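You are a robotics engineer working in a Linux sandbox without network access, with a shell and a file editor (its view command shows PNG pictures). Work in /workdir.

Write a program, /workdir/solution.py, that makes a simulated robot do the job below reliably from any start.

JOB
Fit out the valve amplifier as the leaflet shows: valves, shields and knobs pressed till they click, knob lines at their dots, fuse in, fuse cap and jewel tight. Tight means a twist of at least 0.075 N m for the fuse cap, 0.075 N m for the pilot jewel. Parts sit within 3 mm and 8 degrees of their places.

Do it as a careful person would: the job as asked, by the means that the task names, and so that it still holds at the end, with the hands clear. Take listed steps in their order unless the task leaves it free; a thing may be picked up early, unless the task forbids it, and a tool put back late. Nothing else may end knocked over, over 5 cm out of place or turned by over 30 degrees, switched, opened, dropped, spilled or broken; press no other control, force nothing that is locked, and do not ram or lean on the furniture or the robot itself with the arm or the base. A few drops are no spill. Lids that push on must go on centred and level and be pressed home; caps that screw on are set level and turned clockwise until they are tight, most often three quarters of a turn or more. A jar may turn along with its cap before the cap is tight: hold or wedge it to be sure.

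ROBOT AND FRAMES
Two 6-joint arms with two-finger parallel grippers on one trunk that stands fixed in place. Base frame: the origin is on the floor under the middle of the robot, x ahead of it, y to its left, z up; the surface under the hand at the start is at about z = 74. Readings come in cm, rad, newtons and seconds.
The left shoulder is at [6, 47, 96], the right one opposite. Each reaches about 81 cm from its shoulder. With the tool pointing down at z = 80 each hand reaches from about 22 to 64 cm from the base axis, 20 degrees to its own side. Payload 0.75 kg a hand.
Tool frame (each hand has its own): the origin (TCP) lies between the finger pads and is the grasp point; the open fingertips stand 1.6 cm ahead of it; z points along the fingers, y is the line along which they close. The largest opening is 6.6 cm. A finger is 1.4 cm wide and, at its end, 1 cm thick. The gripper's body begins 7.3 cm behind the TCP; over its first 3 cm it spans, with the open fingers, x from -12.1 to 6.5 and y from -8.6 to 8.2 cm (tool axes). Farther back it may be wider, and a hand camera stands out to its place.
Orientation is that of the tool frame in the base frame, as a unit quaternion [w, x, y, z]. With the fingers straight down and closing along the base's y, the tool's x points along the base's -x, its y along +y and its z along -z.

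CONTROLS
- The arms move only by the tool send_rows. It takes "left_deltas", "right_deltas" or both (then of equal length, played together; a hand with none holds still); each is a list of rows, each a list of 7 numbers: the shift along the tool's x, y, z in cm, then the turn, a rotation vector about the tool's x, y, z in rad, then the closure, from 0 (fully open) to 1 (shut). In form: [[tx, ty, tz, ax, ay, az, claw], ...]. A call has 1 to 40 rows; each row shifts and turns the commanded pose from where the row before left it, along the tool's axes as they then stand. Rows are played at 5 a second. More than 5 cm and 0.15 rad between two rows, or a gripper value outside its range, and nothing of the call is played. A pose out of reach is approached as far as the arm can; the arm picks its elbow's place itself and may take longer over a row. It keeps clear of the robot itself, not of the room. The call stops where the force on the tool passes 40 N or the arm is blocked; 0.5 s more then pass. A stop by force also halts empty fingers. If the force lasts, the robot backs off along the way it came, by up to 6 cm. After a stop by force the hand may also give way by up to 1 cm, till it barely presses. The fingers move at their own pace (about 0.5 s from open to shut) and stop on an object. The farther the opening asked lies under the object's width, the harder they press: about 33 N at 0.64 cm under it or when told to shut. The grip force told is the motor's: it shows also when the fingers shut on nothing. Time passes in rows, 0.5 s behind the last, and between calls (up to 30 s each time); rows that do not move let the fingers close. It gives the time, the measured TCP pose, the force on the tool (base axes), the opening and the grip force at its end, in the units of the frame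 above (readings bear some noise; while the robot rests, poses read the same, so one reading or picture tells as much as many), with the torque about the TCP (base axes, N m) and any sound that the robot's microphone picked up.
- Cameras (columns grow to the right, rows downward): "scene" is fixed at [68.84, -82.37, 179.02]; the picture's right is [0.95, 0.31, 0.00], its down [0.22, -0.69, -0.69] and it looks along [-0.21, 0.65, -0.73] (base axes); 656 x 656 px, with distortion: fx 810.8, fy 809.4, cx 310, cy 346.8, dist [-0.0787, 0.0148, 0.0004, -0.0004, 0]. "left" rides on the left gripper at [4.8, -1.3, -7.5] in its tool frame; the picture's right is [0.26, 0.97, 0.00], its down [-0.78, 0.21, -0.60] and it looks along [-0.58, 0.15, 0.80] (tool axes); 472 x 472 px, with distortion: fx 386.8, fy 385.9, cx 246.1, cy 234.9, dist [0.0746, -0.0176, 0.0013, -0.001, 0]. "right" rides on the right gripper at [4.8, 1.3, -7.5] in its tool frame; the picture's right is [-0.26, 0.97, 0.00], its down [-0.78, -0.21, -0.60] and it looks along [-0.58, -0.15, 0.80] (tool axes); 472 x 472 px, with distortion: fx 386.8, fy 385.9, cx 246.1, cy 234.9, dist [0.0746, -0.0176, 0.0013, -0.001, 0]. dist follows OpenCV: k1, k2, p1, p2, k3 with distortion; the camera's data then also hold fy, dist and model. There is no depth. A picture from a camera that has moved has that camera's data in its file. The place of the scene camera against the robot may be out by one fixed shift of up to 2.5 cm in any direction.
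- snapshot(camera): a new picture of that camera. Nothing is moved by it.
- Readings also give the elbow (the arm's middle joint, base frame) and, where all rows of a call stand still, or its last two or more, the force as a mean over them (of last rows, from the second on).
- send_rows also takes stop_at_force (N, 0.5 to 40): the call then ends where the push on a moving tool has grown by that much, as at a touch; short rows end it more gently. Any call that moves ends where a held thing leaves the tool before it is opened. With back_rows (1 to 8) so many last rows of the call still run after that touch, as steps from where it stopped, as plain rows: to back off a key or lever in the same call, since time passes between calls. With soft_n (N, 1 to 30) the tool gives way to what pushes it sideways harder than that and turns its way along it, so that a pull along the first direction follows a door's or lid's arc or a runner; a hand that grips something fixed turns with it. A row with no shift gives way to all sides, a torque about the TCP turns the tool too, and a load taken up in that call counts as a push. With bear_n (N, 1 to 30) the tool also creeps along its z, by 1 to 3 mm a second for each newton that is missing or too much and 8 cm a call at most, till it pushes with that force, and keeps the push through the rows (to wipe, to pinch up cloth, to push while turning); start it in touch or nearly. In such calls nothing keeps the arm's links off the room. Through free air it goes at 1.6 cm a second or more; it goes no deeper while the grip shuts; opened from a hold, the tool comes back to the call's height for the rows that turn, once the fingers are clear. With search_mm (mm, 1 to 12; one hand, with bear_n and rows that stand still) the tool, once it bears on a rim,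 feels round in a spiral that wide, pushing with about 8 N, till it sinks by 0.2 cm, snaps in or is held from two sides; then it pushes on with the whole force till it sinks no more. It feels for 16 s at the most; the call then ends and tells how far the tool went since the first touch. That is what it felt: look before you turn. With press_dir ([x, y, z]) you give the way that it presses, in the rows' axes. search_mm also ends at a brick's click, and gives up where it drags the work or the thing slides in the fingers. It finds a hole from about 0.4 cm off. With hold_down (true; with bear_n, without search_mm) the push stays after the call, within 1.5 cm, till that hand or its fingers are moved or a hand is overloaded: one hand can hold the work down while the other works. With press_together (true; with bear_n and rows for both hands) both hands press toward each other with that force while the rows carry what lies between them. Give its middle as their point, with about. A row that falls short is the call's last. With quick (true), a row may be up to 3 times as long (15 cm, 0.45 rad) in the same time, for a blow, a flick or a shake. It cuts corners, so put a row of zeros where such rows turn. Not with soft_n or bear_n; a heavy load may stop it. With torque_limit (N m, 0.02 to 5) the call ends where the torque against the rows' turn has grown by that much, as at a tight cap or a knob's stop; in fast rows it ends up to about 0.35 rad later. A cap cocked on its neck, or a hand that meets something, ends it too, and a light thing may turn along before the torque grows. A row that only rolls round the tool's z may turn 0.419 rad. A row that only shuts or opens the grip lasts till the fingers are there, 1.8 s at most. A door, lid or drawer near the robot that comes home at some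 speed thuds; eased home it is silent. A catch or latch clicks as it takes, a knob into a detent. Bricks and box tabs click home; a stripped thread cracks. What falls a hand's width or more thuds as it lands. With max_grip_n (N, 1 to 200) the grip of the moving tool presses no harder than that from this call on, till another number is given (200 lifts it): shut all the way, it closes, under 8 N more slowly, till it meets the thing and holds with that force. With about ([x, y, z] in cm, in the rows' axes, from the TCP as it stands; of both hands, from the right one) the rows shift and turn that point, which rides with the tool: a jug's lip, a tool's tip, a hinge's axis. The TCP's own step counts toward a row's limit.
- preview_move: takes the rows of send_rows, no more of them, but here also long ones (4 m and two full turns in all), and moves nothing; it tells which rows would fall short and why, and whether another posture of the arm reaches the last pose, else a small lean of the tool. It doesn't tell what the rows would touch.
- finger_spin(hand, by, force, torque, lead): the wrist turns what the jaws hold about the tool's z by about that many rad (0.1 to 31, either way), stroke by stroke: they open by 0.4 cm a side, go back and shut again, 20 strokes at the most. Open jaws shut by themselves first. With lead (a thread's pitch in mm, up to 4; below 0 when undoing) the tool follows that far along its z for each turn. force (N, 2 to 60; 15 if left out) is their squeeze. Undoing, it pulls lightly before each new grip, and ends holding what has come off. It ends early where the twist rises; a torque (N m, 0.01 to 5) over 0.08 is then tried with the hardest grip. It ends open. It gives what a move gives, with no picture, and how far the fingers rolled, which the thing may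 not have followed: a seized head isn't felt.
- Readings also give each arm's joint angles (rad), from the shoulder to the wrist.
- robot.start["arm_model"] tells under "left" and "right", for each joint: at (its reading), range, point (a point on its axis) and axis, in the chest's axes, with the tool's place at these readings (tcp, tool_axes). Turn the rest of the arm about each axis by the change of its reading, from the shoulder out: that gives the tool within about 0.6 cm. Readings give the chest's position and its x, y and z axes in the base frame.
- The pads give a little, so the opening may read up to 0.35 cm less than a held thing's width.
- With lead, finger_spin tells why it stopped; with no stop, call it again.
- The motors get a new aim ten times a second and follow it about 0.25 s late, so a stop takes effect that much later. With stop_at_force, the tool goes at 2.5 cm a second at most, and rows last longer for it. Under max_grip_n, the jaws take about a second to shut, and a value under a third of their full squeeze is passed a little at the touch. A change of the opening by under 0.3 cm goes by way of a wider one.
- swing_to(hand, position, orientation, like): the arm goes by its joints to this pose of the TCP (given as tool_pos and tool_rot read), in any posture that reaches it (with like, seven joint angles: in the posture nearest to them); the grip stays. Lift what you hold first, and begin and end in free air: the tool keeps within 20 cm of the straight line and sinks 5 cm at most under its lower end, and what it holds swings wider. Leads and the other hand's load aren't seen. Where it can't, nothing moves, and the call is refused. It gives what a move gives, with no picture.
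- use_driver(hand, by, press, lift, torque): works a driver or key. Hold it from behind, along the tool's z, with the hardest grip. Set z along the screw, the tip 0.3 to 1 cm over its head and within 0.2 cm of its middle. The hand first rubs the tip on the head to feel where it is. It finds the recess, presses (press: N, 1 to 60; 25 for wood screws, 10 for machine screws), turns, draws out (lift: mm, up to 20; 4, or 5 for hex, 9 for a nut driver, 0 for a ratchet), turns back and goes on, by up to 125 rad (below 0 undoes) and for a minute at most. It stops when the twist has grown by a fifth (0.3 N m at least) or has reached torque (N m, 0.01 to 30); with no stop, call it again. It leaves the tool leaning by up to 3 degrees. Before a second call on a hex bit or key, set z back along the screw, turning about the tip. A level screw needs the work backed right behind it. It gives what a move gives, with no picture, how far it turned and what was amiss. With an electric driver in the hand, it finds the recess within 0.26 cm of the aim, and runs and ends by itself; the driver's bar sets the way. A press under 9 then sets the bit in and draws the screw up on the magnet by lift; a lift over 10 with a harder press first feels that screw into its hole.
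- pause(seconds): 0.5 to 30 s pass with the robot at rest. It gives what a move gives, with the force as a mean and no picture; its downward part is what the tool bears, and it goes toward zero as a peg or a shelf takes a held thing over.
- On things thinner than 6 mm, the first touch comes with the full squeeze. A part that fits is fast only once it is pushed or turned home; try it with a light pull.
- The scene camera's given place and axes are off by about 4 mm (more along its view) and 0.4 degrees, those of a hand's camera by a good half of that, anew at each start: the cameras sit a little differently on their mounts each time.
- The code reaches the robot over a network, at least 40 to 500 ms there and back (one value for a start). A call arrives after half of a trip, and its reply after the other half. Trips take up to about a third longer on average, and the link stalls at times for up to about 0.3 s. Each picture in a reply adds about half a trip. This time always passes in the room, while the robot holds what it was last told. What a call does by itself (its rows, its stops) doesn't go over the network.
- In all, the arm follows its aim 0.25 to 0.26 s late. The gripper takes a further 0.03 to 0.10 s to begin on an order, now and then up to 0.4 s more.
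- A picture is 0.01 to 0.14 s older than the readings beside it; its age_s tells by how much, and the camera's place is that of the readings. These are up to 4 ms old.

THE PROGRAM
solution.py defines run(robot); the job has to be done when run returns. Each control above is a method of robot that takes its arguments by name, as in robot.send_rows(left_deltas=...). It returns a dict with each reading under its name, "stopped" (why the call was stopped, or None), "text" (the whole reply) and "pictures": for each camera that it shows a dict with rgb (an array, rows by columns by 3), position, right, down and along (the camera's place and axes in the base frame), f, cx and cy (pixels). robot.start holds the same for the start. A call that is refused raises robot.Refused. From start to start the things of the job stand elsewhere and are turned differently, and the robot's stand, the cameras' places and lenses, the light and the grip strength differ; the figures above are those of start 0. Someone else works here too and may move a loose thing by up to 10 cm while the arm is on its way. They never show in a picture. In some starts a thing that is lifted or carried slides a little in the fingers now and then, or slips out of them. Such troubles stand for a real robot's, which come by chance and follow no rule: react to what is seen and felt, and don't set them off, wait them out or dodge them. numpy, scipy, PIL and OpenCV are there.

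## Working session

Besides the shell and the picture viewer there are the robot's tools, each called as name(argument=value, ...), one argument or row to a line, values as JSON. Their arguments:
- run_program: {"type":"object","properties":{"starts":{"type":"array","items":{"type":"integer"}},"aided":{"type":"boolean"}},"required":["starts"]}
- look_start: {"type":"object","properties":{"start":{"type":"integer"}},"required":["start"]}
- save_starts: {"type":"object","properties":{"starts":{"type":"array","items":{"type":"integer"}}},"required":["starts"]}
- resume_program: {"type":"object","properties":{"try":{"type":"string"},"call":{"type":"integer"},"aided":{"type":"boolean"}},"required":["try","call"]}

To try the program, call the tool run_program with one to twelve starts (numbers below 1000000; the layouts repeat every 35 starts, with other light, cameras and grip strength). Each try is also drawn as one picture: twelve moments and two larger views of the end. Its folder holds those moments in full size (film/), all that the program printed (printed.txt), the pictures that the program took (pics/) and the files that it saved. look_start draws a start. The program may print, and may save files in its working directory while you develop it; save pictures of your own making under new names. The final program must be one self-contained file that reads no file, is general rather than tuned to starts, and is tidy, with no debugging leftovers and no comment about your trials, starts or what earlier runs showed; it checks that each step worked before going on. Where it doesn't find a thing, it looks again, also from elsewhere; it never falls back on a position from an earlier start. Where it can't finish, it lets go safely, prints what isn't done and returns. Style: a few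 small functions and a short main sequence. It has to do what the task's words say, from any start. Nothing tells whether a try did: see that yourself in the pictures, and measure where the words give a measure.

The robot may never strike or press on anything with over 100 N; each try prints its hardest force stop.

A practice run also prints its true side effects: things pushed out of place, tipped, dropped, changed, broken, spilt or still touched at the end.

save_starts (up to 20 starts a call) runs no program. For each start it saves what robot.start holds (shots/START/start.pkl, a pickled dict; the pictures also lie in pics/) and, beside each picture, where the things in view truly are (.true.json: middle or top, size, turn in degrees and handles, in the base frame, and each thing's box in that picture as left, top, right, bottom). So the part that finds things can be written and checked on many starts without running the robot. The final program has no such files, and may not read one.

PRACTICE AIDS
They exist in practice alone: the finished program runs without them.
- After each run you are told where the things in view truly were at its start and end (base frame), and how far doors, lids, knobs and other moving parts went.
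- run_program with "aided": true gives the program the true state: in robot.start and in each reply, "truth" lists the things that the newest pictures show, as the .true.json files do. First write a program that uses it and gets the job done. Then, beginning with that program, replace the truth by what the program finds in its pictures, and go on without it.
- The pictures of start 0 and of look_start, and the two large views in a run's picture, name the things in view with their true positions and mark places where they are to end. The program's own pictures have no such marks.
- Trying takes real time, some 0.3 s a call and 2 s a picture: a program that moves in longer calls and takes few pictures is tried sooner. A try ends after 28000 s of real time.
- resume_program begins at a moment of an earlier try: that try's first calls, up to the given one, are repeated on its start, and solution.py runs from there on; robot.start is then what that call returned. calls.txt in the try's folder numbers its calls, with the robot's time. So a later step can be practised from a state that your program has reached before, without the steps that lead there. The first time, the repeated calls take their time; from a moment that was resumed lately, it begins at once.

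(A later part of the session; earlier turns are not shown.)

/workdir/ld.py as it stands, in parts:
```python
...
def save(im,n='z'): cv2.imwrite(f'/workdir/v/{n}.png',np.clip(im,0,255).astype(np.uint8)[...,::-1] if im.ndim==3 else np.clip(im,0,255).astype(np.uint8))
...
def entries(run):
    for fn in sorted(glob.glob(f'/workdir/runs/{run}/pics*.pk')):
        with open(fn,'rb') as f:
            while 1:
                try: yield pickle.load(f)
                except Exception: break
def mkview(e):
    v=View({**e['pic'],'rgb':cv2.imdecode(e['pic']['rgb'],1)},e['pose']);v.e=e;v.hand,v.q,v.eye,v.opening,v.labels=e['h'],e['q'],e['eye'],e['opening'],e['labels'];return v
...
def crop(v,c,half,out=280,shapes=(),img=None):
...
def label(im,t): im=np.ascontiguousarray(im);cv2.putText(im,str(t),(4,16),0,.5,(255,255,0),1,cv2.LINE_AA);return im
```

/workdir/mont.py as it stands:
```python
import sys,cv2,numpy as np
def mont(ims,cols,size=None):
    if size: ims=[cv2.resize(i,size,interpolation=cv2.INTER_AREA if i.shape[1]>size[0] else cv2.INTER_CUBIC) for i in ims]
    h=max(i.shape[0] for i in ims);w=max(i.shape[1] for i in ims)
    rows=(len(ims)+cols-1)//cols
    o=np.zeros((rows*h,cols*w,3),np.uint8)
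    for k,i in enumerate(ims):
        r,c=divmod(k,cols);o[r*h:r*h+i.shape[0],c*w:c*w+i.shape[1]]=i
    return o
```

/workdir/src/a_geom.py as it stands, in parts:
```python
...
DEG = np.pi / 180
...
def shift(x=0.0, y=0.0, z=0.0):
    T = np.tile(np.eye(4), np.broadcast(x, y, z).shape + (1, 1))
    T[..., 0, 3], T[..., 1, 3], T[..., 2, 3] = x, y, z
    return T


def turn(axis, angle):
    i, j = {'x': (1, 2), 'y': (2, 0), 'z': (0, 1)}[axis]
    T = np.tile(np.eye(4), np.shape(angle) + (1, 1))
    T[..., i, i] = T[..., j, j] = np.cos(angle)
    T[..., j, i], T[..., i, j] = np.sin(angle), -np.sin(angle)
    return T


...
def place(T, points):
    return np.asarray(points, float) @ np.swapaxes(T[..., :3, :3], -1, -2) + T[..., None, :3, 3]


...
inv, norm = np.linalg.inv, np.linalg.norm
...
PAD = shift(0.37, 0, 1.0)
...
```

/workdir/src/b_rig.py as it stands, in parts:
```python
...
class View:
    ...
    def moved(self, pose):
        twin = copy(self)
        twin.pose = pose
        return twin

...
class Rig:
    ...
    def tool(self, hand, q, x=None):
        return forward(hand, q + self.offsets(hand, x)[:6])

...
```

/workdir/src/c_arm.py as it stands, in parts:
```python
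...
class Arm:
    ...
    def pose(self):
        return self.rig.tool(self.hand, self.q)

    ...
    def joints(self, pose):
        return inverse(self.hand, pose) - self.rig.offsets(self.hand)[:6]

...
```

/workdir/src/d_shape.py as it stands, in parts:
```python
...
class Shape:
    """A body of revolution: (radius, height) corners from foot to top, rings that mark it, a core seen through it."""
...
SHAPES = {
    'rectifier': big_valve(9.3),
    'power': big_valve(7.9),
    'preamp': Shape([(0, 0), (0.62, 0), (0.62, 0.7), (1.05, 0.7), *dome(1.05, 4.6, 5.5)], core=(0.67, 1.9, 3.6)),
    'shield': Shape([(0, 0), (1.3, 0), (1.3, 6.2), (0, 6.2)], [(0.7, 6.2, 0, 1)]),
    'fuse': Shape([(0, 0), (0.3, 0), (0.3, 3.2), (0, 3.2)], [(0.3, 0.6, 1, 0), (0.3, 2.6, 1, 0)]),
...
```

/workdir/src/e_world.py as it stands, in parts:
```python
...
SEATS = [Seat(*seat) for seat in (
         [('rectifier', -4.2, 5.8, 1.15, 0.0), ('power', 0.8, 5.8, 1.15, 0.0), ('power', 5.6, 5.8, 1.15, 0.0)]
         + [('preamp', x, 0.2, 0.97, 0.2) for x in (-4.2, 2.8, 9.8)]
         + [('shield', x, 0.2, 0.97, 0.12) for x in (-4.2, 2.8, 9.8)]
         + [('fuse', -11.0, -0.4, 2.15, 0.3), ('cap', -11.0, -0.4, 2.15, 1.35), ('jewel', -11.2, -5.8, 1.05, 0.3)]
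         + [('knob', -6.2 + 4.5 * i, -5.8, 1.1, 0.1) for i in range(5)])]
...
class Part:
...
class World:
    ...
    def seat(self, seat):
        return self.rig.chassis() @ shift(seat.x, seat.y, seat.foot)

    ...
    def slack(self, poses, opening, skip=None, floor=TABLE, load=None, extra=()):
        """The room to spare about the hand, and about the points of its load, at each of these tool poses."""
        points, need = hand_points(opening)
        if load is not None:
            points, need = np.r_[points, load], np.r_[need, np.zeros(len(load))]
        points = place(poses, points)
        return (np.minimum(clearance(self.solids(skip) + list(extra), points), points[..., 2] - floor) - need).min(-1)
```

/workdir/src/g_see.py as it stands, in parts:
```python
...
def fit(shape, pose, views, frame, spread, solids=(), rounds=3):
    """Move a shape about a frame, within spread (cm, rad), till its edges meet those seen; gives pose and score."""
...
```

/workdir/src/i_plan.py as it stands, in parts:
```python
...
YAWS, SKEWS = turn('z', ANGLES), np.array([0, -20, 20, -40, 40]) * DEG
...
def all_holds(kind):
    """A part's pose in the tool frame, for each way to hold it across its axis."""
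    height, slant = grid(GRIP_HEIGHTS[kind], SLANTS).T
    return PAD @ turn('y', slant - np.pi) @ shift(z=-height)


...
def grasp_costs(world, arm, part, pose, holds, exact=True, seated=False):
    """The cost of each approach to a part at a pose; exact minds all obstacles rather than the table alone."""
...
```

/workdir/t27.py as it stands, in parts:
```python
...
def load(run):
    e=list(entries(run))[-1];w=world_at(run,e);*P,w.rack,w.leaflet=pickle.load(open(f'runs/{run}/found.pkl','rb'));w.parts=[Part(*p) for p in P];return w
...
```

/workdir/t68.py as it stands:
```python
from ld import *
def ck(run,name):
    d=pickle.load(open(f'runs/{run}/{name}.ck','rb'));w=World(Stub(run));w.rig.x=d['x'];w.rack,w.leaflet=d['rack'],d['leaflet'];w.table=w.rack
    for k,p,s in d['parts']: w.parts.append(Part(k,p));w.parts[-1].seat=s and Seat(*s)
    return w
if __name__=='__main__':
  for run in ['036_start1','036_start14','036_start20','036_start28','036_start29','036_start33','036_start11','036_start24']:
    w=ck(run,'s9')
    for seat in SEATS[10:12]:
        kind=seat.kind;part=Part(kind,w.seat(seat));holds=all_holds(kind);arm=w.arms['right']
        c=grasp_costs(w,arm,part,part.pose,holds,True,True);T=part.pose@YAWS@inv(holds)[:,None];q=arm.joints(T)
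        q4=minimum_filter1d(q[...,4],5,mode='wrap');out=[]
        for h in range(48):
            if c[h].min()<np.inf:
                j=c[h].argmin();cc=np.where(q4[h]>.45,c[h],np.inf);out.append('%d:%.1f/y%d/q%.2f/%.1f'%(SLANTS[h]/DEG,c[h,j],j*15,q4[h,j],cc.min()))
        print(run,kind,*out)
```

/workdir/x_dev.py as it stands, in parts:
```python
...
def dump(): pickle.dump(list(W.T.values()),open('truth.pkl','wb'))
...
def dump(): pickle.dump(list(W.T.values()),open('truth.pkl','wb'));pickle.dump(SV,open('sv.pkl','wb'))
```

View /workdir/v/z.png

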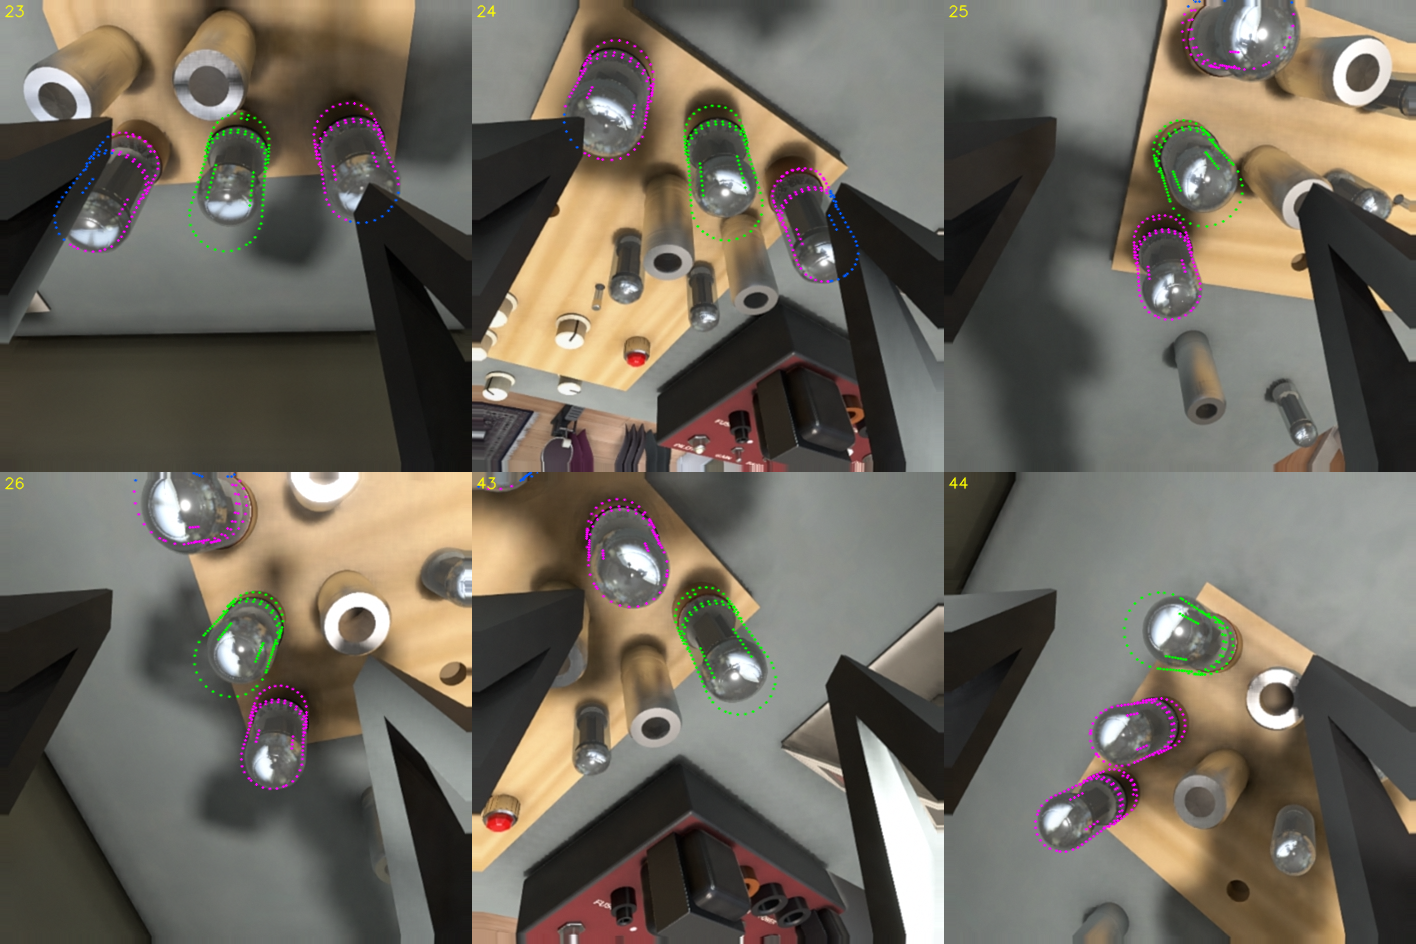

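```bash
cd /workdir && cat > t81.py <<'E'
from t68 import *
for d in sorted(glob.glob('runs/050_*')):
    run=d[5:];w=ck(run,'s');print(run,end=' ')
    for p in w.parts:
        if p.kind in ('rectifier','power','preamp','fuse'): print(p.kind[:3],place(inv(w.rack),p.pose[None,:3,3])[0].round(1),'L'*int(p.lying),end=' ')
    print()
E
python t81.py; for s in 50 47 52; do python lg.py 050_start$s 'TROUBLE|FAILED|EXC|STOP|cap@|jewel@'; done
```

```text
050_start35 fus [ 0.1 -2.5 -1.2]  pre [ 0.1  2.3 -0.7]  pow [ 2.  21.2 -1.4]  pow [ 5.8 11.9  0.1]  pre [ 5.7  2.3 -0.8]  rec [-16.8   6.4  -1.9]  pre [-5.6  2.3 -0.7]  
050_start37 fus [ 0.2 -2.1 -1.3]  pre [ 0.2  2.6 -0.7]  pre [ 5.8  2.7 -0.7]  pre [-13.   12.4  -1.7]  rec [ 5.7 12.3 -1. ]  pow [-13.8  19.9  -1.4]  pow [-2.9 19.9 -1.5]  
050_start38 fus [-0.1 -2.4 -1.2]  pre [-0.   2.5 -0.7]  pre [ 5.5  2.4 -0.7]  pow [ 0.1 12.  -1.1]  pow [-5.5 12.1 -1.1]  rec [11.  11.6 -1.7]  pre [-10.9  12.3  -1.5]  
050_start41 fus [ 0.1 -2.4 -1.2]  pre [ 0.1  2.4 -0.8]  pre [ 5.7  2.3 -0.7]  rec [ 5.7 11.9 -1. ]  pow [ 0.1 12.  -1. ]  pow [-12.9  10.   -1.8]  pre [-12.5   2.5  -1.7]  
050_start43 fus [ 0.7 -2.4 -1.2]  pre [ 6.5  2.2 -0.7]  pre [ 0.8  2.4 -0.7]  pow [-4.3 12.3 -1. ]  rec [11.5 18.4 -1.5]  pow [ 9.7 25.  -1.5]  pre [-4.8  2.7 -0.7]  
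050_start44 fus [ 0.  -2.2 -1.2]  pre [ 0.1  2.6 -0.6]  pre [ 5.6  2.7 -0.7]  pre [-17.4   2.5  -1.6]  rec [ 5.6 12.3 -1. ]  pow [ 0.1 12.3 -0.9]  pow [-14.3   7.6  -1.5]  
050_start45 fus [-0.  -2.2 -1.2]  pre [ 5.6  2.6 -0.6]  pre [ 0.   2.6 -0.6]  pre [-5.6  2.6 -0.7]  pow [-5.5 12.3 -0.9]  pow [ 0.1 12.2 -0.9]  rec [ 6.9 17.4 -0. ] L 
050_start47 fus [ 0.2 -2.1 -1.2]  pre [-15.3   4.6  -1.6]  pre [ 0.2  2.7 -0.7]  pow [ 0.1 12.3 -0.9]  pow [-13.2  13.5  -1.5]  pre [ 5.7  2.7 -0.6]  rec [ 6.2 17.1  0.1] L 
050_start48 fus [ 0.2 -2.5 -1.3]  pre [ 5.7  2.2 -0.7]  pow [ 0.2 11.9 -0.9]  pow [-3.6 19.7 -1.7]  rec [15.5 14.5 -1.4]  pre [ 0.2  2.3 -0.6]  pre [-5.5  2.3 -0.6]  
050_start50 fus [ 0.1 -2.4 -1.2]  pre [ 5.8  2.4 -0.7]  pre [ 0.1  2.4 -0.8]  pow [11.9 24.9 -1.6]  pow [-14.4  12.   -1.8]  pre [-12.6   3.9  -1.6]  rec [11.2 14.1 -0. ] L 
050_start52 fus [ 0.1 -2.5 -1.2]  pre [ 0.   2.3 -0.6]  pre [13.7  7.9 -1.6]  pre [-5.6  2.3 -0.6]  pow [-2.9 18.5 -1.4]  rec [12.2 16.5 -1.6]  pow [ 4.  17.2  0. ] L 
050_start53 fus [ 0.1 -2.2 -1.3]  pre [ 5.3  2.5 -0.7]  pow [-6.  12.1 -1.1]  pre [ 0.   2.6 -0.5]  rec [-0.4 12.1 -1.1]  pow [ 5.6 12.3 -0.2]  pre [-18.2  -1.7  -1.6]  
## 050_start50 1387 calls 162 s
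10 cap@655 | 5.3 r30/1.2 | locate 0.61 0.2 | S.44 lead 0.00 [1 0 2] | H.46/0.38 [-2 4 4] L0 | H.47/0.47 [0 0 0] L0 | p0 1,1,4  | pull -0.02 | take right 37 y255 2 [0 2 0] | STOP14r held thing | STOP13r held thing | STOP13r held thing | STOP12r held thing | STOP12r held thing | STOP12r held thing | STOP13r held thing | STOP12r held thing | STOP12r held thing | STOP12r held thing | STOP12r held thing | STOP12r held thing | STOP11r held thing | STOP11r held thing | twists 47:-8X/1/-5 42:-7X/1/-7 44:1X/0/-6 40:2X/1/-6 41:0X/1/-5 40:2X/0/-6 42:-5X/1/-6 39:2X/1/-6 39:-4X/0/-6 38:-7X/1/-6 39:-10X/1/-5 34:-9X/1/-4 26:-3X/0/-3 30:-2X/1/-3 | TROUBLE the fingers missed the cap | chassis [-3.9 3.8 -2.3] | take right 22 y90 3 [1 0 0] | twists 59:3/1/-1 60:-3/0/-1 59:21/1/0 30:5/1/0 29:-2/1/0 30:5/2/-2 30:4/1/-1 29:10/1/-1 29:6/1/0 29:10/1/-1 29:3/1/0 29:0/1/-1 30:9/1/0 29:10/1/-1 29:3/1/-1 30:11/1/-1 29:-3/2/-2 | take right 15 y105 0 [1 0 0] | home shield snap
11 jewel@899 | 4.2 r15/0.9 | locate 0.39 0.2 | S.00 lead 0.05 [2 -3 0] | locate -0.09 3.7 | locate -0.14 0.1 | TROUBLE the jewel GONE | searched {} 'jewel', (0.4), | 4.0 r0/0.9 | locate 0.36 0.1 | S.18 lead 0.00 [2 2 -1] | H.28/0.28 [-1 0 0] L3 | H.29/0.29 [0 0 0] L2 | p0 1,1,3  | pull 0.01 | take right 0 y90 4 [1 0 0] | twists 60:8/1/1 60:1/1/0 60:0/0/0 60:2/2/-1 60:2/1/1 60:8/1/-1 60:3/4/-3 60:6/1/-1 60:0/1/0 60:3/1/-2 60:1/1/0 60:0/1/0 60:3/1/0 60:1/1/1 59:-2/1/-1 60:6/1/-2 59:10/1/-1 30:7/1/-1 29:10/1/-1 29:5/1/-1 29:16/1/-1 30:6/1/-1 29:14/1/0 29:20/2/1 30:0/1/0 30:3/1/0 29:6/1/-1 29:10/1/0 30:6/1/-1 29:15/1/0 29:13/1/-1
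## 050_start47 1394 calls 151 s
10 cap@748 | 4.2 r30/1.2 | locate 0.54 0.1 | S.41 lead 0.00 [1 0 -1] | H.37/0.37 [-1 -1 -1] L0 | H.38/0.38 [0 0 -1] L0 | p0 1,1,4  | pull 0.08 | take right 37 y255 3 [2 0 1] | STOP18r held thing | STOP14r force | STOP14r force | STOP16r held thing | STOP14r force | STOP15r held thing | STOP15r held thing | STOP15r held thing | STOP15r held thing | STOP15r held thing | STOP15r held thing | STOP16r held thing | STOP14r held thing | STOP14r held thing | twists 54:-1X/1/-7 34:4X/2/-11 35:4X/1/-8 49:5X/1/-7 37:0X/0/-9 45:-4X/1/-6 44:1X/1/-6 45:-1X/0/-6 43:-3X/1/-7 44:4X/0/-8 40:3X/1/-7 42:1X/1/-7 38:-3X/1/-8 38:3X/1/-5 | TROUBLE the fingers missed the cap | chassis [-2.3 4.5 -2.2] | take right 22 y90 3 [0 -1 -1] | twists 59:0/1/0 59:-4/0/0 59:3/1/0 29:8/1/0 29:4/1/0 29:6/1/0 29:0/1/0 29:4/0/0 30:5/1/-1 29:1/1/0 29:1/0/0 30:13/1/0 30:8/0/0 30:4/0/0 29:1/1/0 29:4/0/0 30:0/1/-0 | TROUBLE the cap does not come tight | take right 22 y90 3 [0 -1 0] | twists 59:5/1/0 60:3/1/1 58:39/1/0 58:30/1/-1 58:40/1/0 58:20/1/0 29:28/1/0 28:27/0/0 | take right 22 y75 2 [0 0 0] | home shield snap
11 jewel@1033 | 4.6 r8/0.9 | locate 0.32 0.1 | S.18 lead 0.00 [-1 -1 1] | H.25/0.25 [-1 0 -1] L4 | H.25/0.25 [0 1 -1] L4 | p0 1,1,3  | pull 0.05 | take right 0 y90 4 [0 -1 0] | twists 59:7/1/1 59:6/1/1 60:8/1/0 59:0/1/0 59:1/1/0 60:0/1/1 59:9/1/1 60:3/1/-1 59:0/1/0 59:-1/1/-1 59:1/0/-1 60:-1/1/0 59:4/1/-1 59:4/1/0 59:11/0/0 60:0/1/-1 59:25/1/1 29:21/1/-1 28:24/1/0
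## 050_start52 1801 calls 157 s
10 cap@682 | 4.2 r30/1.2 | locate 0.64 0.1 | S.44 lead 0.00 [1 1 0] | H.36/0.36 [0 -1 -2] L0 | H.39/0.39 [0 0 -1] L0 | p0 -1,-1,8  | p1 1,2,8  | p2 1,2,7  | p3 3,2,7  | p4 1,1,7  | p5 1,-1,8  | p6 0,1,8  | p7 1,1,8  | p8 -1,0,8  | p9 -1,-1,8  | p10 -1,1,8  | p11 2,-1,8  | p12 -1,-1,8  | p13 1,-1,8  | p14 -1,1,8  | p15 -1,-2,8  | p16 1,-1,8  | p17 -1,-1,8  | H.47/0.47 [0 0 0] L0 | H.47/0.47 [0 0 0] L0 | p0 1,1,7  | p1 1,0,7  | p2 0,1,7  | p3 -1,0,8  | p4 1,0,8  | p5 0,-1,8  | p6 0,1,7  | p7 -1,0,7  | p8 0,-1,7  | p9 -2,1,8  | p10 -1,-1,8  | p11 -1,2,7  | p12 1,-2,7  | p13 2,0,7  | p14 -1,1,7  | p15 0,-1,7  | p16 -1,-1,7  | p17 -1,1,7  | H.46/0.46 [0 0 -1] L0 | H.48/0.48 [0 0 0] L0 | p0 0,0,17  | p1 0,0,8  | p2 0,1,8  | p3 1,0,8  | p4 1,2,8  | p5 -1,0,8  | p6 0,-1,8  | p7 -1,1,8  | p8 0,-1,8  | p9 1,-1,8  | p10 -1,0,8  | p11 0,1,8  | p12 1,0,7  | p13 -1,-1,8  | p14 -1,2,8  | p15 -1,-1,8  | p16 0,0,8  | p17 -1,0,8  | TROUBLE the cap did not go in | down [-3 -13 0] lean 0 | H.53/0.53 [0 0 0] L0 | H.47/0.47 [0 0 0] L0 | 4.3 r30/1.2 | locate 0.51 0.2 | S.47 lead 0.00 [-1 1 -1] | H.48/0.48 [0 -1 -3] L0 | H.47/0.47 [0 0 -1] L0 | p0 1,1,7  | p1 -1,0,7  | p2 1,0,4  | pull 0.03 | take right 22 y90 4 [0 0 0] | twists 59:1/0/0 59:11/1/0 59:-4/0/0 59:-1/0/0 59:6/1/0 60:4/1/0 60:15/1/0 59:12/1/-1 59:6/1/-2 59:2/1/-1 59:-3/1/1 60:-11/1/-1 60:11/0/0 59:13/1/-1 60:0/0/0 59:31/1/-1 58:24/1/0 29:4/0/-1 29:16/1/0 29:15/1/0 28:22/1/-1 28:25/1/-0
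11 jewel@1481 | 4.1 r8/0.9 | locate 0.34 0.1 | S.24 lead 0.00 [0 0 -1] | H.30/0.30 [-1 1 1] L2 | H.29/0.29 [0 0 0] L2 | p0 -1,-1,5  | pull 0.71 | p1 0,0,4  | pull 0.02 | take right 0 y90 5 [0 0 0] | twists 59:4/1/0 60:0/1/0 60:7/1/-1 60:9/1/-1 60:4/1/0 60:10/1/-1 60:0/0/0 60:3/1/0 60:3/1/-1 59:1/0/0 60:0/2/-2 59:0/1/0 59:0/0/0 59:0/2/1 59:7/1/-1 60:0/1/1 59:6/1/-2 29:23/1/-1 29:32/1/0
15 knob@1782 | 4.0 r8/1.1 | locate 0.41 0.2 e0,0,0 t0/0 | S.37 lead 0.00 [0 0 0] e0,0,0 t0/0 | TROUBLE the hand did not get to its place | END 2
```

```bash
cd /workdir && ls runs/050_start50 runs/050_start50/film | head -70 | tr '\n' ' '; echo; cat sv.py; grep -n "take right" runs/050_start50/log.txt | head -3; grep -h "take right" runs/050_*/log.txt | awk '{print $5,$6}' | sort | uniq -c | sort -rn | head -20
```

```text
runs/050_start50: calls.txt film film.png log.txt pics pics0.pk pics1.pk pics2.pk printed.txt s.ck s0.ck s1.ck s10.ck s11.ck s12.ck s12x.ck s13.ck s13x.ck s14.ck s14x.ck s15.ck s15x.ck s16.ck s16x.ck s2.ck s3.ck s4.ck s5.ck s6.ck s7.ck s8.ck s9.ck solution.py start.pkl sv.pkl truth.pkl  runs/050_start50/film: 00_0s.png 01_62s.png 02_132s.png 03_304s.png 04_478s.png 05_740s.png 06_1020s.png 07_1265s.png 08_1560s.png 09_2133s.png 10_2626s.png 11_3202s.png 
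from ld import *
run=sys.argv[1];a,b=map(int,sys.argv[2:4])
S=pickle.load(open(glob.glob(f'runs/{run}/sv.pkl')[0],'rb'))
for e in S:
    if not a<=e['n']<=b: continue
    g=e['goal'] if e['goal'] is not None else e['q'];am=e['aims'][-1] if len(e['aims']) else e['a0']
    f=lambda v:' '.join('%4.0f'%x for x in v*1e3)
    print(e['n'],e['by'][1][:6].ljust(6),e['by'][2][:6].ljust(6),'want',f((g-e['q0'])[[0,1,2,4]].clip(-.999,.999)),'| err',f((e['q']-g)[[0,1,2,4]]),'| lag',f(am-e['q']),'| mm',f((forward(e['h'],e['q'])-forward(e['h'],g))[:3,3]/100),'F',np.round(e['F']).astype(int))
386:[700 126s] take right 37 y255 2 [0. 2. 0.]
407:[794 127s] take right 22 y90 3 [ 1.  0. -0.]
412:[893 129s] take right 15 y105 0 [1. 0. 0.]
     15 22 y90
      8 0 y90
      4 22 y75
      2 45 y75
      2 37 y255
      2 0 y45
      1 7 y90
      1 37 y90
      1 29 y90
      1 15 y90
      1 15 y105
```

```bash
cd /workdir && cat > t82.py <<'E'
from t68 import *
run=sys.argv[1];a,b=map(int,sys.argv[2:4])
S=pickle.load(open(f'runs/{run}/sv.pkl','rb'));w=ck(run,'s9')
ax=w.seat(SEATS[10])
for e in S:
    if a<=e['n']<=b:
        T=w.rig.tool(e['h'],e['q']);print(e['n'],e['by'],e['q'].round(2),'pad',(inv(ax)@T@PAD)[:3,3].round(2),'F',np.round(e['F']),'T',np.round(e['T'],2),'slack %.2f'%w.slack(T,2.1),e['ok'])
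part=Part('cap',ax);arm=w.arms['right'];holds=all_holds('cap');holds=holds[holds[:,2,2]<-0.35]
c=grasp_costs(w,arm,part,ax,holds,True,True);c=c+maximum_filter1d(c,3,mode='wrap').clip(max=50)
for i in np.argsort(c.ravel())[:8]:
    h,y=divmod(i,24);T=ax@YAWS[y]@inv(holds[h]);print('%.2f'%c[h,y],'%d'%(np.arccos(-T[2,2])/DEG),(inv(ax)@T)[:3,2].round(2),y*15,[round(float(w.slack(ax@turn('z',d*DEG)@inv(ax)@T,3.6)),2) for d in (-30,-15,0,15,30)],arm.joints(T).round(2))
E
python t82.py 050_start50 698 714
```

```text
698 ['follow', 'go', 'travel'] [ 0.89  0.39  1.71 -0.42  0.45 -2.59] pad [-0.65 -2.7   9.  ] F [ 7. 10. -3.] T [-0.13  0.11 -0.14] slack 2.50 True
699 ['follow', 'go', 'travel'] [ 0.89  0.47  1.75 -0.54  0.34 -2.46] pad [-0.93 -2.6   4.82] F [0. 3. 4.] T [-0.36  0.07 -0.13] slack 2.05 True
702 ['follow', 'line', 'reach'] [ 0.88  0.6   1.64 -0.56  0.32 -2.45] pad [-0.17 -0.04  1.53] F [-9. -9.  4.] T [-0.28  0.04 -0.12] slack 0.15 True
703 ['nudge', 'settle', 'reach'] [ 0.88  0.61  1.64 -0.58  0.31 -2.44] pad [-0.07  0.03  1.12] F [-7. -9.  5.] T [-0.29  0.18 -0.22] slack 0.20 True
704 ['nudge', 'settle', 'reach'] [ 0.88  0.61  1.64 -0.59  0.3  -2.44] pad [-0.03  0.16  1.23] F [-5. -5.  3.] T [-0.32  0.05 -0.12] slack 0.26 True
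706 ['follow', 'stroke', 'twist'] [0.73 0.63 1.59 0.63 0.43 2.15] pad [-0.16  0.19  1.33] F [-4. -2.  3.] T [-0.08  0.02  0.07] slack 0.23 True
707 ['nudge', 'settle', 'twist'] [0.73 0.63 1.59 0.64 0.43 2.15] pad [-0.1   0.18  1.31] F [1. 1. 3.] T [ 0.01  0.04 -0.02] slack 0.28 True
708 ['grip', 'seize', 'twist'] [0.73 0.63 1.59 0.64 0.43 2.14] pad [0.01 0.16 1.3 ] F [2. 1. 3.] T [-0.08  0.14  0.12] slack 0.26 True
710 ['follow', 'stroke', 'twist'] [0.79 0.6  1.66 0.04 0.27 1.94] pad [ 1.18 -0.85  0.76] F [ 1.  0. -1.] T [-0.01  0.04 -0.02] slack 0.18 False
711 ['grip', 'twist', 'tighten'] [0.78 0.6  1.66 0.06 0.27 1.92] pad [ 1.15 -0.83  0.78] F [ 0.  1. -1.] T [ 0.01 -0.06  0.06] slack 0.17 True
712 ['follow', 'stroke', 'twist'] [0.73 0.63 1.59 0.62 0.43 2.16] pad [-0.13  0.09  1.11] F [11.  9. -7.] T [-0.03  0.36  0.17] slack 0.18 True
713 ['grip', 'seize', 'twist'] [0.73 0.63 1.6  0.65 0.42 2.14] pad [-0.02  0.06  1.11] F [15. 12. -3.] T [-0.18  0.38  0.24] slack 0.27 True
12.21 37 [ 0.16  0.59 -0.79] 255 [0.36, 0.88, 1.02, 1.02, 0.85] [ 0.87  0.61  1.64 -0.56  0.31 -2.45]
12.63 22 [ 0.    0.38 -0.92] 90 [0.4, 1.01, 0.93, 0.87, 0.17] [ 0.81  0.7   1.34 -0.01  0.74 -0.1 ]
13.40 37 [ 0.16  0.59 -0.79] 75 [0.29, 0.91, 1.02, 1.02, 0.86] [ 0.87  0.62  1.61 -0.52  0.33  0.65]
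14.87 29 [ 0.13  0.48 -0.87] 255 [0.12, 0.69, 1.02, 1.02, 0.97] [ 0.86  0.64  1.52 -0.3   0.51 -2.72]
51.02 29 [-0.    0.5  -0.87] 90 [0.63, 1.02, 1.02, 0.99, 0.48] [ 0.81  0.65  1.49  0.04  0.51 -0.15]
52.40 29 [ 0.13  0.48 -0.87] 75 [0.04, 0.63, 1.02, 1.02, 0.99] [ 0.86  0.65  1.48 -0.28  0.53  0.41]
52.75 29 [ 0.    0.5  -0.87] 270 [0.69, 1.02, 1.02, 0.97, 0.44] [0.8  0.63 1.53 0.05 0.49 2.98]
53.88 37 [-0.    0.61 -0.79] 90 [0.91, 1.02, 1.02, 0.86, 0.35] [ 0.8   0.61  1.62  0.17  0.3  -0.28]
```

```bash
cd /workdir && python lg.py 050_start37 'cap@' | cut -c1-900; grep -h "cap@" <(for d in runs/050_* runs/04[0-9]_*; do [ -f $d/log.txt ] && python lg.py $(basename $d) 'cap@'; done) | grep -oE "(H\.[0-9]+/[0-9.]+ \[[-0-9 ]+\] L[0-9]+|p[0-9]+ [-0-9]+,[-0-9]+,[-0-9]+|pull [-0-9.]+|cap@)" | tr '\n' ' ' | sed 's/cap@/\ncap/g' | sed -E 's/H\.[0-9]+\/[0-9.]+ //g' | cut -c1-200; awk '/===== 10/,/===== 11/' runs/050_start52/log.txt | grep -E "pic " | cut -c1-110 | head -16
```

```text
## 050_start37 1965 calls 132 s
10 cap@551 | 4.6 r22/1.2 | locate 0.58 0.0 e1,0,0 t0/0 | S.45 lead 0.00 [-1 -1 0] e0,-1,0 t0/0 | H.28/0.28 [-2 2 -1] e1,1,2 t1/0 L0 | H.42/0.27 [-3 6 4] e5,5,-4 t4/2 L0 | H.46/0.46 [-1 2 -1] L0 | H.47/0.47 [0 0 0] e5,6,-5 t0/2 L0 | p0 2,1,12  | p1 2,2,12  | p2 4,0,12  | p3 2,0,12  | p4 2,0,12  | p5 -1,0,12  | p6 1,1,12  | p7 0,0,12  | p8 2,1,12  | p9 0,1,12  | p10 0,-1,12  | p11 0,0,12  | p12 1,1,12  | p13 -1,1,12  | p14 0,-2,12  | p15 -1,-1,12  | p16 -1,2,12  | p17 -3,-1,12  | H.37/0.37 [0 1 0] L0 | H.39/0.39 [0 0 0] e6,7,-5 t1/2 L0 | p0 1,0,11  | p1 1,2,11  | p2 0,0,11  | p3 0,0,11  | p4 -1,0,11  | p5 0,-2,11  | p6 0,-1,11  | p7 1,2,11  | p8 0,2,11  | p9 -1,-2,11  | p10 -2,1,11  | p11 1,-1,11  | p12 -1,1,11  | p13 -2,0,11  | p14 3,0,11  | p15 -1,0,11  | p16 1,1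,11  | p17 2,-2,11  | H.46/0.46 [0 0 0] L0 | H.43/0.43 [0 0 0] L0 | p0 0,1,11  | p1 3,1,11  | p2 2,0,12  | p3 2,0,11  | p4 2,0,

cap [-2 0 4] L0 [0 0 0] L0 p0 0,1,8 p1 1,1,5 pull -0.02 
cap [-1 2 -1] L0 p0 2,1,12 p1 2,2,12 p2 4,0,12 p3 2,0,12 p4 2,0,12 p5 -1,0,12 p6 1,1,12 p7 0,0,12 p8 2,1,12 p9 0,1,12 p10 0,-1,12 p11 0,0,12 p12 1,1,12 p13 -1,1,12 p14 0,-2,12 p15 -1,-1,12 p16 -1,2,12
cap [-1 2 0] L3 [0 0 1] L0 [0 -2 -5] L0 [0 0 0] L0 p0 0,0,8 p1 0,1,4 pull 0.03 
cap [-3 0 3] L0 [0 0 0] L0 p0 0,1,5 pull 0.05 
cap [-1 -4 -1] L0 [0 1 1] L0 p0 2,1,11 p1 2,1,11 p2 2,1,11 p3 2,1,11 p4 0,0,11 p5 0,0,11 p6 0,-1,11 p7 -2,0,11 p8 -1,1,11 p9 0,-1,11 p10 0,-1,11 p11 -1,-2,11 p12 0,2,11 p13 3,-1,11 p14 -2,-1,11 p15 2,
cap [-1 0 0] L6 [0 0 0] L0 [0 -1 2] L0 [1 -1 0] L0 p0 1,1,9 p1 1,-1,8 p2 1,0,5 pull -0.00 
cap [-2 -2 -3] L0 [0 0 -2] L0 p0 -1,0,8 p1 1,0,8 p2 1,1,8 p3 1,-1,8 p4 0,0,8 p5 0,-1,8 p6 -2,-1,8 p7 -1,1,8 p8 0,-1,8 p9 -1,1,8 p10 0,2,8 p11 0,0,8 p12 -1,-1,8 p13 -1,-2,8 p14 -2,-1,8 p15 0,-1,8 p16 -
cap [-1 -1 -1] L0 [0 0 -1] L0 p0 1,1,4 pull 0.08 
cap [-1 -1 -1] L0 [0 0 0] L0 p0 2,1,7 p1 1,1,4 pull 0.01 
cap [-2 4 4] L0 [0 0 0] L0 p0 1,1,4 pull -0.02 
cap [0 -1 -2] L0 [0 0 -1] L0 p0 -1,-1,8 p1 1,2,8 p2 1,2,7 p3 3,2,7 p4 1,1,7 p5 1,-1,8 p6 0,1,8 p7 1,1,8 p8 -1,0,8 p9 -1,-1,8 p10 -1,1,8 p11 2,-1,8 p12 -1,-1,8 p13 1,-1,8 p14 -1,1,8 p15 -1,-2,8 p16 1,-
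cap [-3 1 1] L0 [0 0 0] L0 p0 1,1,7 p1 0,0,7 p2 1,0,7 p3 0,0,7 p4 -1,-1,7 p5 -1,1,7 p6 -1,-1,7 p7 0,-1,7 p8 0,1,7 p9 2,-1,7 p10 0,1,7 p11 -2,-2,7 p12 0,-2,7 p13 -1,1,7 p14 1,0,7 p15 1,1,7 p16 4,-2,7 p
cap [0 -2 -1] L0 [0 -1 4] L0 p0 -1,1,9 p1 0,0,5 pull 0.03 
[684 117s] pic 126 right [42.  6. 98.] [ 1.1  0.8  0.9 -0.1  1.  -2.3] 0 []
[688 117s] pic 127 right [32. 11. 98.] [1.  1.  0.5 0.2 1.3 1.7] 0 []
[691 118s] pic 128 right [32.  3. 86.] [ 1.1  0.9  1.1 -0.   0.6  0.1] 0 []
[700 118s] pic 129 right [33.  5. 83.] [ 1.1  1.   0.9 -0.   0.7  0.1] 0 []
[703 118s] pic 130 right [ 46. -13.  93.] [ 0.7  0.7  1.2  0.4  0.8 -0.8] 0 []
[706 119s] pic 131 right [ 47. -13.  91.] [ 0.7  0.7  1.2  0.4  0.8 -0.8] 0 []
[902 121s] pic 132 right [ 47. -13.  94.] [ 0.7  0.7  1.1  0.3  0.9 -0.7] 0 []
[905 122s] pic 133 right [ 47. -13.  91.] [ 0.7  0.7  1.2  0.4  0.9 -0.8] 0 []
[1083 123s] pic 134 right [ 47. -13.  94.] [ 0.7  0.7  1.1  0.4  0.9 -0.7] 0 []
[1086 124s] pic 135 right [ 47. -13.  92.] [ 0.7  0.7  1.2  0.4  0.9 -0.7] 0 []
[1279 127s] pic 136 right [30. -5. 93.] [ 1.   0.5  1.5  0.2  0.7 -0.4] 0 []
[1282 127s] pic 137 right [30. -5. 84.] [ 1.   0.7  1.5  0.3  0.5 -0.4] 0 []
[1295 129s] pic 138 right [ 43. -21. 101.] [ 0.7  0.5  1.3 -0.3  1.3 -0.4] 14 [-0.1  0.2 -0.3 -0.5 -0.1  0. ]
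[1297 130s] pic 139 right [33. -9. 96.] [ 1.   0.6  1.2  0.1  1.3 -0.7] 0 []
[1299 130s] pic 140 right [24.  8. 96.] [ 1.2  0.8  1.  -0.1  1.3  1.7] 8 [-0.3  0.2 -0.1 -0.2 -0.5  0.1]
[1303 130s] pic 141 right [32. -9. 86.] [ 0.9  0.6  1.6  0.6  0.5 -1. ] 0 []
```

```bash
cd /workdir && cat > t83.py <<'E'
from ld import *
ims=[]
for run in sys.argv[2:]:
    n=0
    for i,e in enumerate(entries(run)):
        if e['held'] and e['held'][0]==sys.argv[1] and n<4:
            n+=1;v=mkview(e);P=v.pose@inv(v.eye)@e['held'][1];S=SHAPES[sys.argv[1]]
            g=255*(v.rgb/255.)**0.55
            ims.append(label(crop(v,(P@shift(z=S.height/2))[:3,3],2.6,340,[(S,P)],g),run[4:]+' %d'%i))
    ims+=[ims[-1]*0]*(4-n)
save(mont(ims,4))
E
python t83.py cap 050_start37 050_start52 050_start43 050_start45
```

```text
(no output)
```

View /workdir/v/z.png

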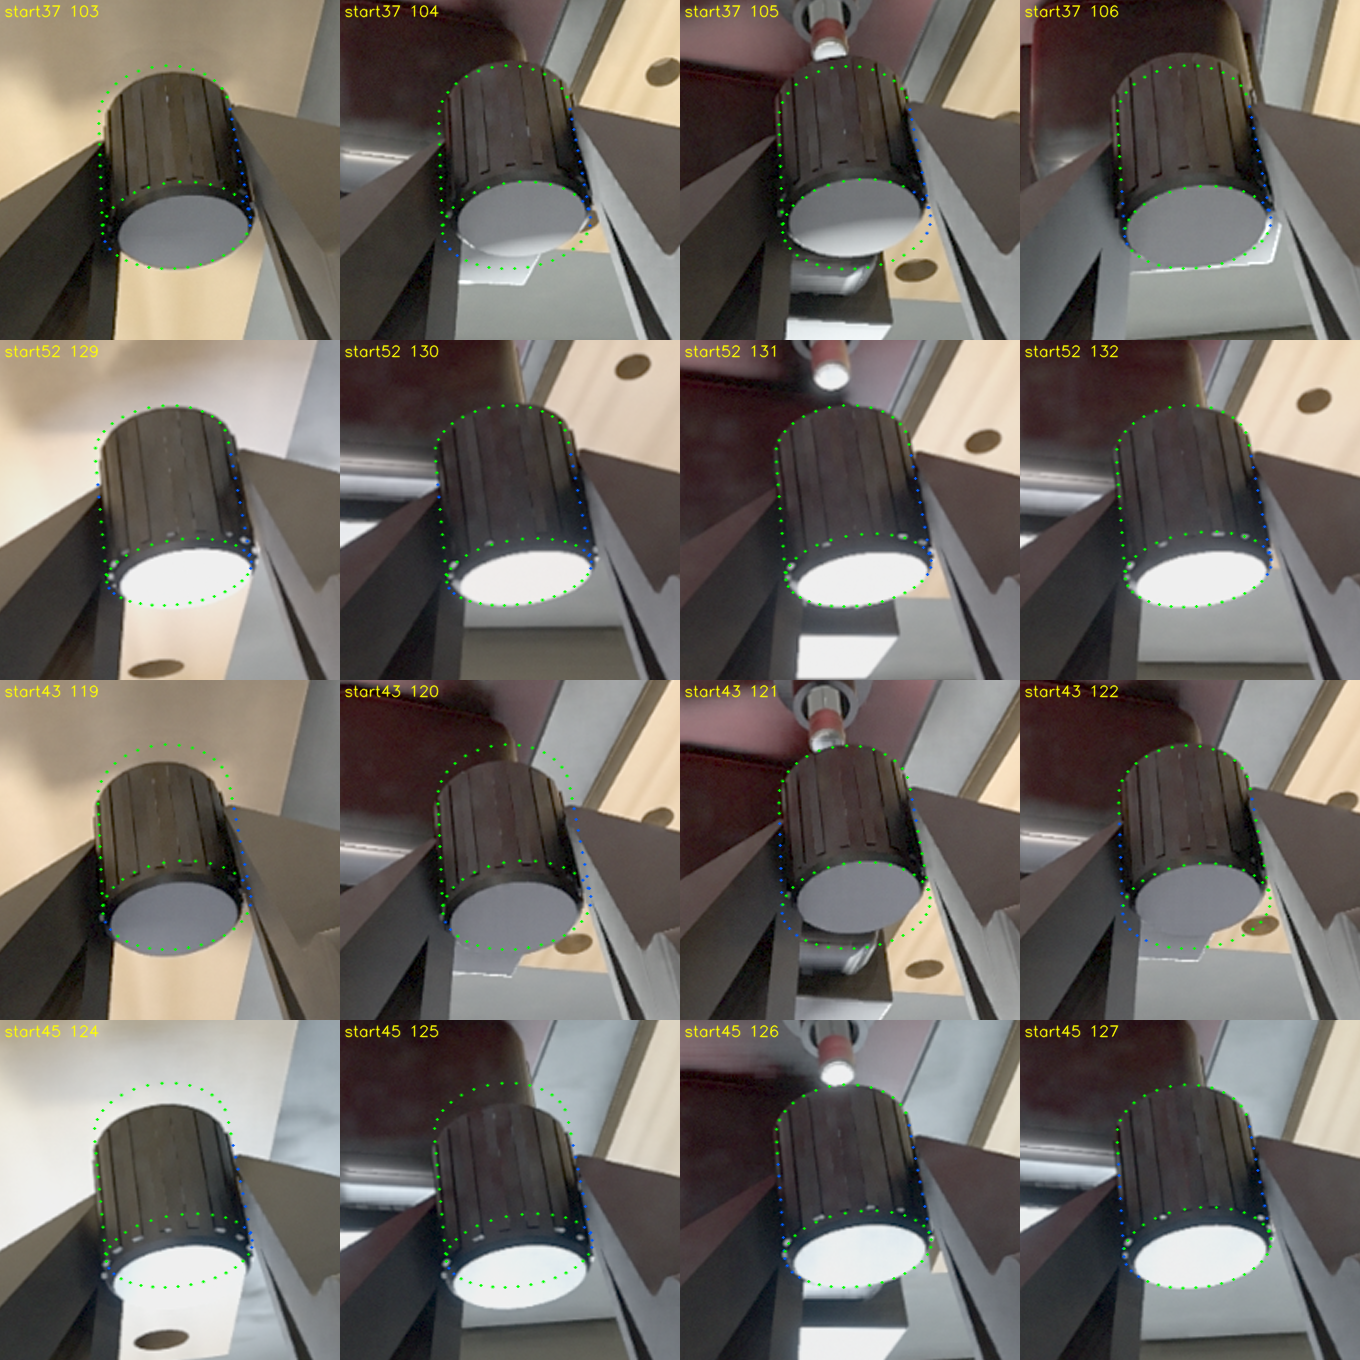

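```bash
cd /workdir && export OMP_NUM_THREADS=1 && cat > t84.py <<'E'
from ld import *
D=[]
for d in sorted(glob.glob('runs/050_*')):
    run=d[5:];prev=[]
    for i,e in enumerate(entries(run)):
        for kind in ('cap','jewel'):
          if e['held'] and e['held'][0]==kind:
            if not prev[-1][1]['held']: D.append((kind,'loc',run,[p for p in prev[-3:]]))
            D.append((kind,'held',run,[(i,e)]))
        prev=prev[-3:]+[(i,e)]
pickle.dump(D,open('capd.pkl','wb'));print(Counter(d[:2] for d in D))
for k,m,run,L in D:
    for i,e in L:
        for t in e['truth'] or []:
            if t['name'] in('fuse cap','pilot jewel') and run.endswith('37') and m=='loc': print(t)
ims=[]
for k,m,run,L in D:
    if m=='loc' and k=='cap' and len(ims)<12:
        for i,e in L[:2]:
            P=[p for kk,p,s in L[2][1]['parts'] if kk=='cap'][0];v=mkview(e);ims.append(label(crop(v,(P@shift(z=1.1))[:3,3],2.0,330,[(SHAPES['cap'],P)],255*(v.rgb/255.)**.55),run[4:]))
save(mont(ims,4))
E
python t84.py
```

```text
Counter({('cap', 'held'): 65, ('jewel', 'held'): 33, ('cap', 'loc'): 15, ('jewel', 'loc'): 11})
{'name': 'fuse cap', 'centre': [39.0, -2.8, 76.7], 'size': [2.1, 2.1, 2.2], 'yaw': -45.0, 'tilt': 0, 'foot_top_z': [75.6, 77.8]}
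{'name': 'fuse cap', 'centre': [39.0, -2.8, 76.7], 'size': [2.1, 2.1, 2.2], 'yaw': -45.0, 'tilt': 0, 'foot_top_z': [75.6, 77.8]}
{'name': 'fuse cap', 'centre': [49.5, -4.3, 76.7], 'size': [2.1, 2.1, 2.2], 'yaw': -61.0, 'tilt': 0, 'foot_top_z': [75.6, 77.8]}
{'name': 'fuse cap', 'centre': [49.5, -4.3, 76.7], 'size': [2.1, 2.1, 2.2], 'yaw': -61.0, 'tilt': 0, 'foot_top_z': [75.6, 77.8]}
{'name': 'fuse cap', 'centre': [49.5, -4.3, 76.7], 'size': [2.1, 2.1, 2.2], 'yaw': -61.0, 'tilt': 0, 'foot_top_z': [75.6, 77.8]}
{'name': 'fuse cap', 'centre': [51.4, -18.7, 82.1], 'size': [2.1, 2.1, 2.2], 'yaw': -34.0, 'tilt': 0, 'foot_top_z': [81.0, 83.3]}
{'name': 'fuse cap', 'centre': [51.4, -18.7, 82.1], 'size': [2.1, 2.1, 2.2], 'yaw': -34.0, 'tilt': 0, 'foot_top_z': [81.0, 83.3]}
```

View /workdir/v/z.png

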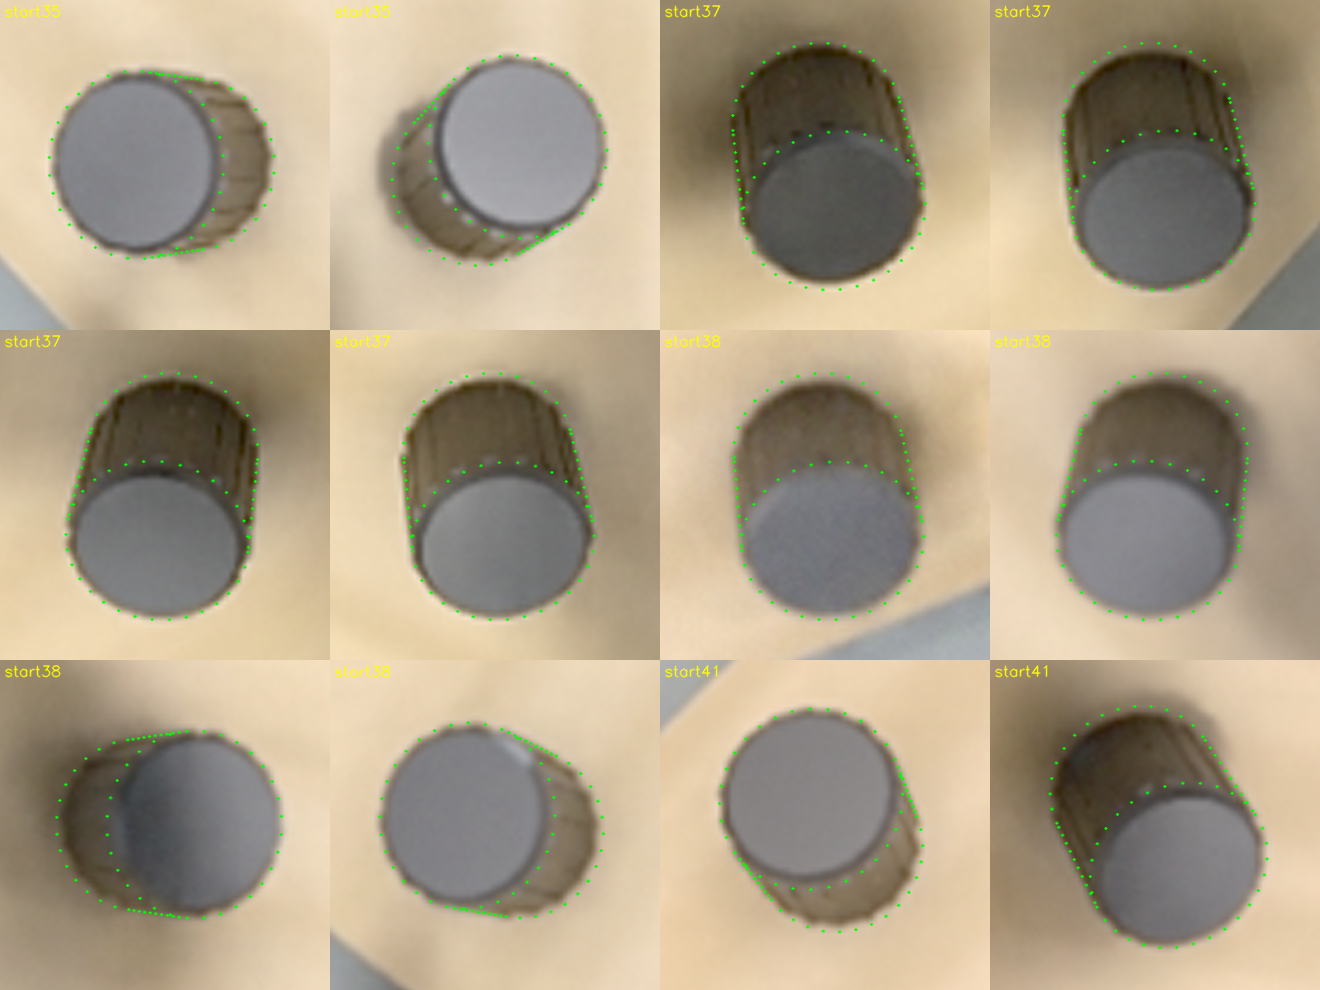

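```bash
cd /workdir && export OMP_NUM_THREADS=1 && cat > t85.py <<'E'
from ld import *
D=pickle.load(open('capd.pkl','rb'));kind='cap'
L=[];H=[]
for k,m,run,E in D:
    if k!=kind: continue
    if m=='loc':
        P=[p for kk,p,s in E[2][1]['parts'] if kk==kind][0]
        L+=[(mkview(e),P) for i,e in E[:2]]
    else:
        i,e=E[0];H.append((run,i,mkview(e).moved(e['eye']),e['held'][1]))
H=H[::2]
def mk(rb,rs,rt,ch,h): return Shape([(0,0),(rb,0),(rs,0.2),(rs,h-ch),(rt,h),(0,h)] if rs!=rb else [(0,0),(rb,0),(rb,h-ch),(rt,h),(0,h)],[(0.62,0,0,-1)])
def ev(S):
    a=[fit(S,P,[v],P,[.08,.08,0.03,0,0,0]) for v,P in L]
    b=[fit(S,P,[v],PAD,[.15,.08,.2,0,.03,0]) for _,_,v,P in H]
    return '%.3f %.3f'%(np.mean([s for p,s in a]),np.mean([s for p,s in b]))+' y %.2f+-%.2f'%(np.mean([p[1,3] for p,s in b]),np.std([p[1,3] for p,s in b]))
print('old',ev(SHAPES[kind]))
for par in [(1,1,.9,.1,2.2),(1,1,.93,.1,2.2),(1,1,.87,.1,2.2),(1,1,.9,.15,2.2),(1,1,.9,.2,2.2),(1.02,1.02,.9,.12,2.2),(1,1.03,.9,.12,2.2),(.98,.98,.9,.1,2.2),(1,1,.9,.1,2.15),(1,1,.9,.1,2.25)]:
    print(par,ev(mk(*par)),flush=True)
E
python t85.py
```

```text
old 0.524 0.400 y -0.01+-0.08
(1, 1, 0.9, 0.1, 2.2) 0.430 0.431 y 0.03+-0.08
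(1, 1, 0.93, 0.1, 2.2) 0.513 0.455 y 0.02+-0.08
(1, 1, 0.87, 0.1, 2.2) 0.400 0.399 y 0.03+-0.09
(1, 1, 0.9, 0.15, 2.2) 0.460 0.476 y 0.03+-0.08
(1, 1, 0.9, 0.2, 2.2) 0.440 0.466 y 0.03+-0.08
(1.02, 1.02, 0.9, 0.12, 2.2) 0.486 0.451 y 0.02+-0.08
(1, 1.03, 0.9, 0.12, 2.2) 0.490 0.450 y 0.02+-0.09
(0.98, 0.98, 0.9, 0.1, 2.2) 0.405 0.410 y 0.03+-0.08
(1, 1, 0.9, 0.1, 2.15) 0.410 0.409 y 0.03+-0.08
(1, 1, 0.9, 0.1, 2.25) 0.447 0.422 y 0.02+-0.08
```

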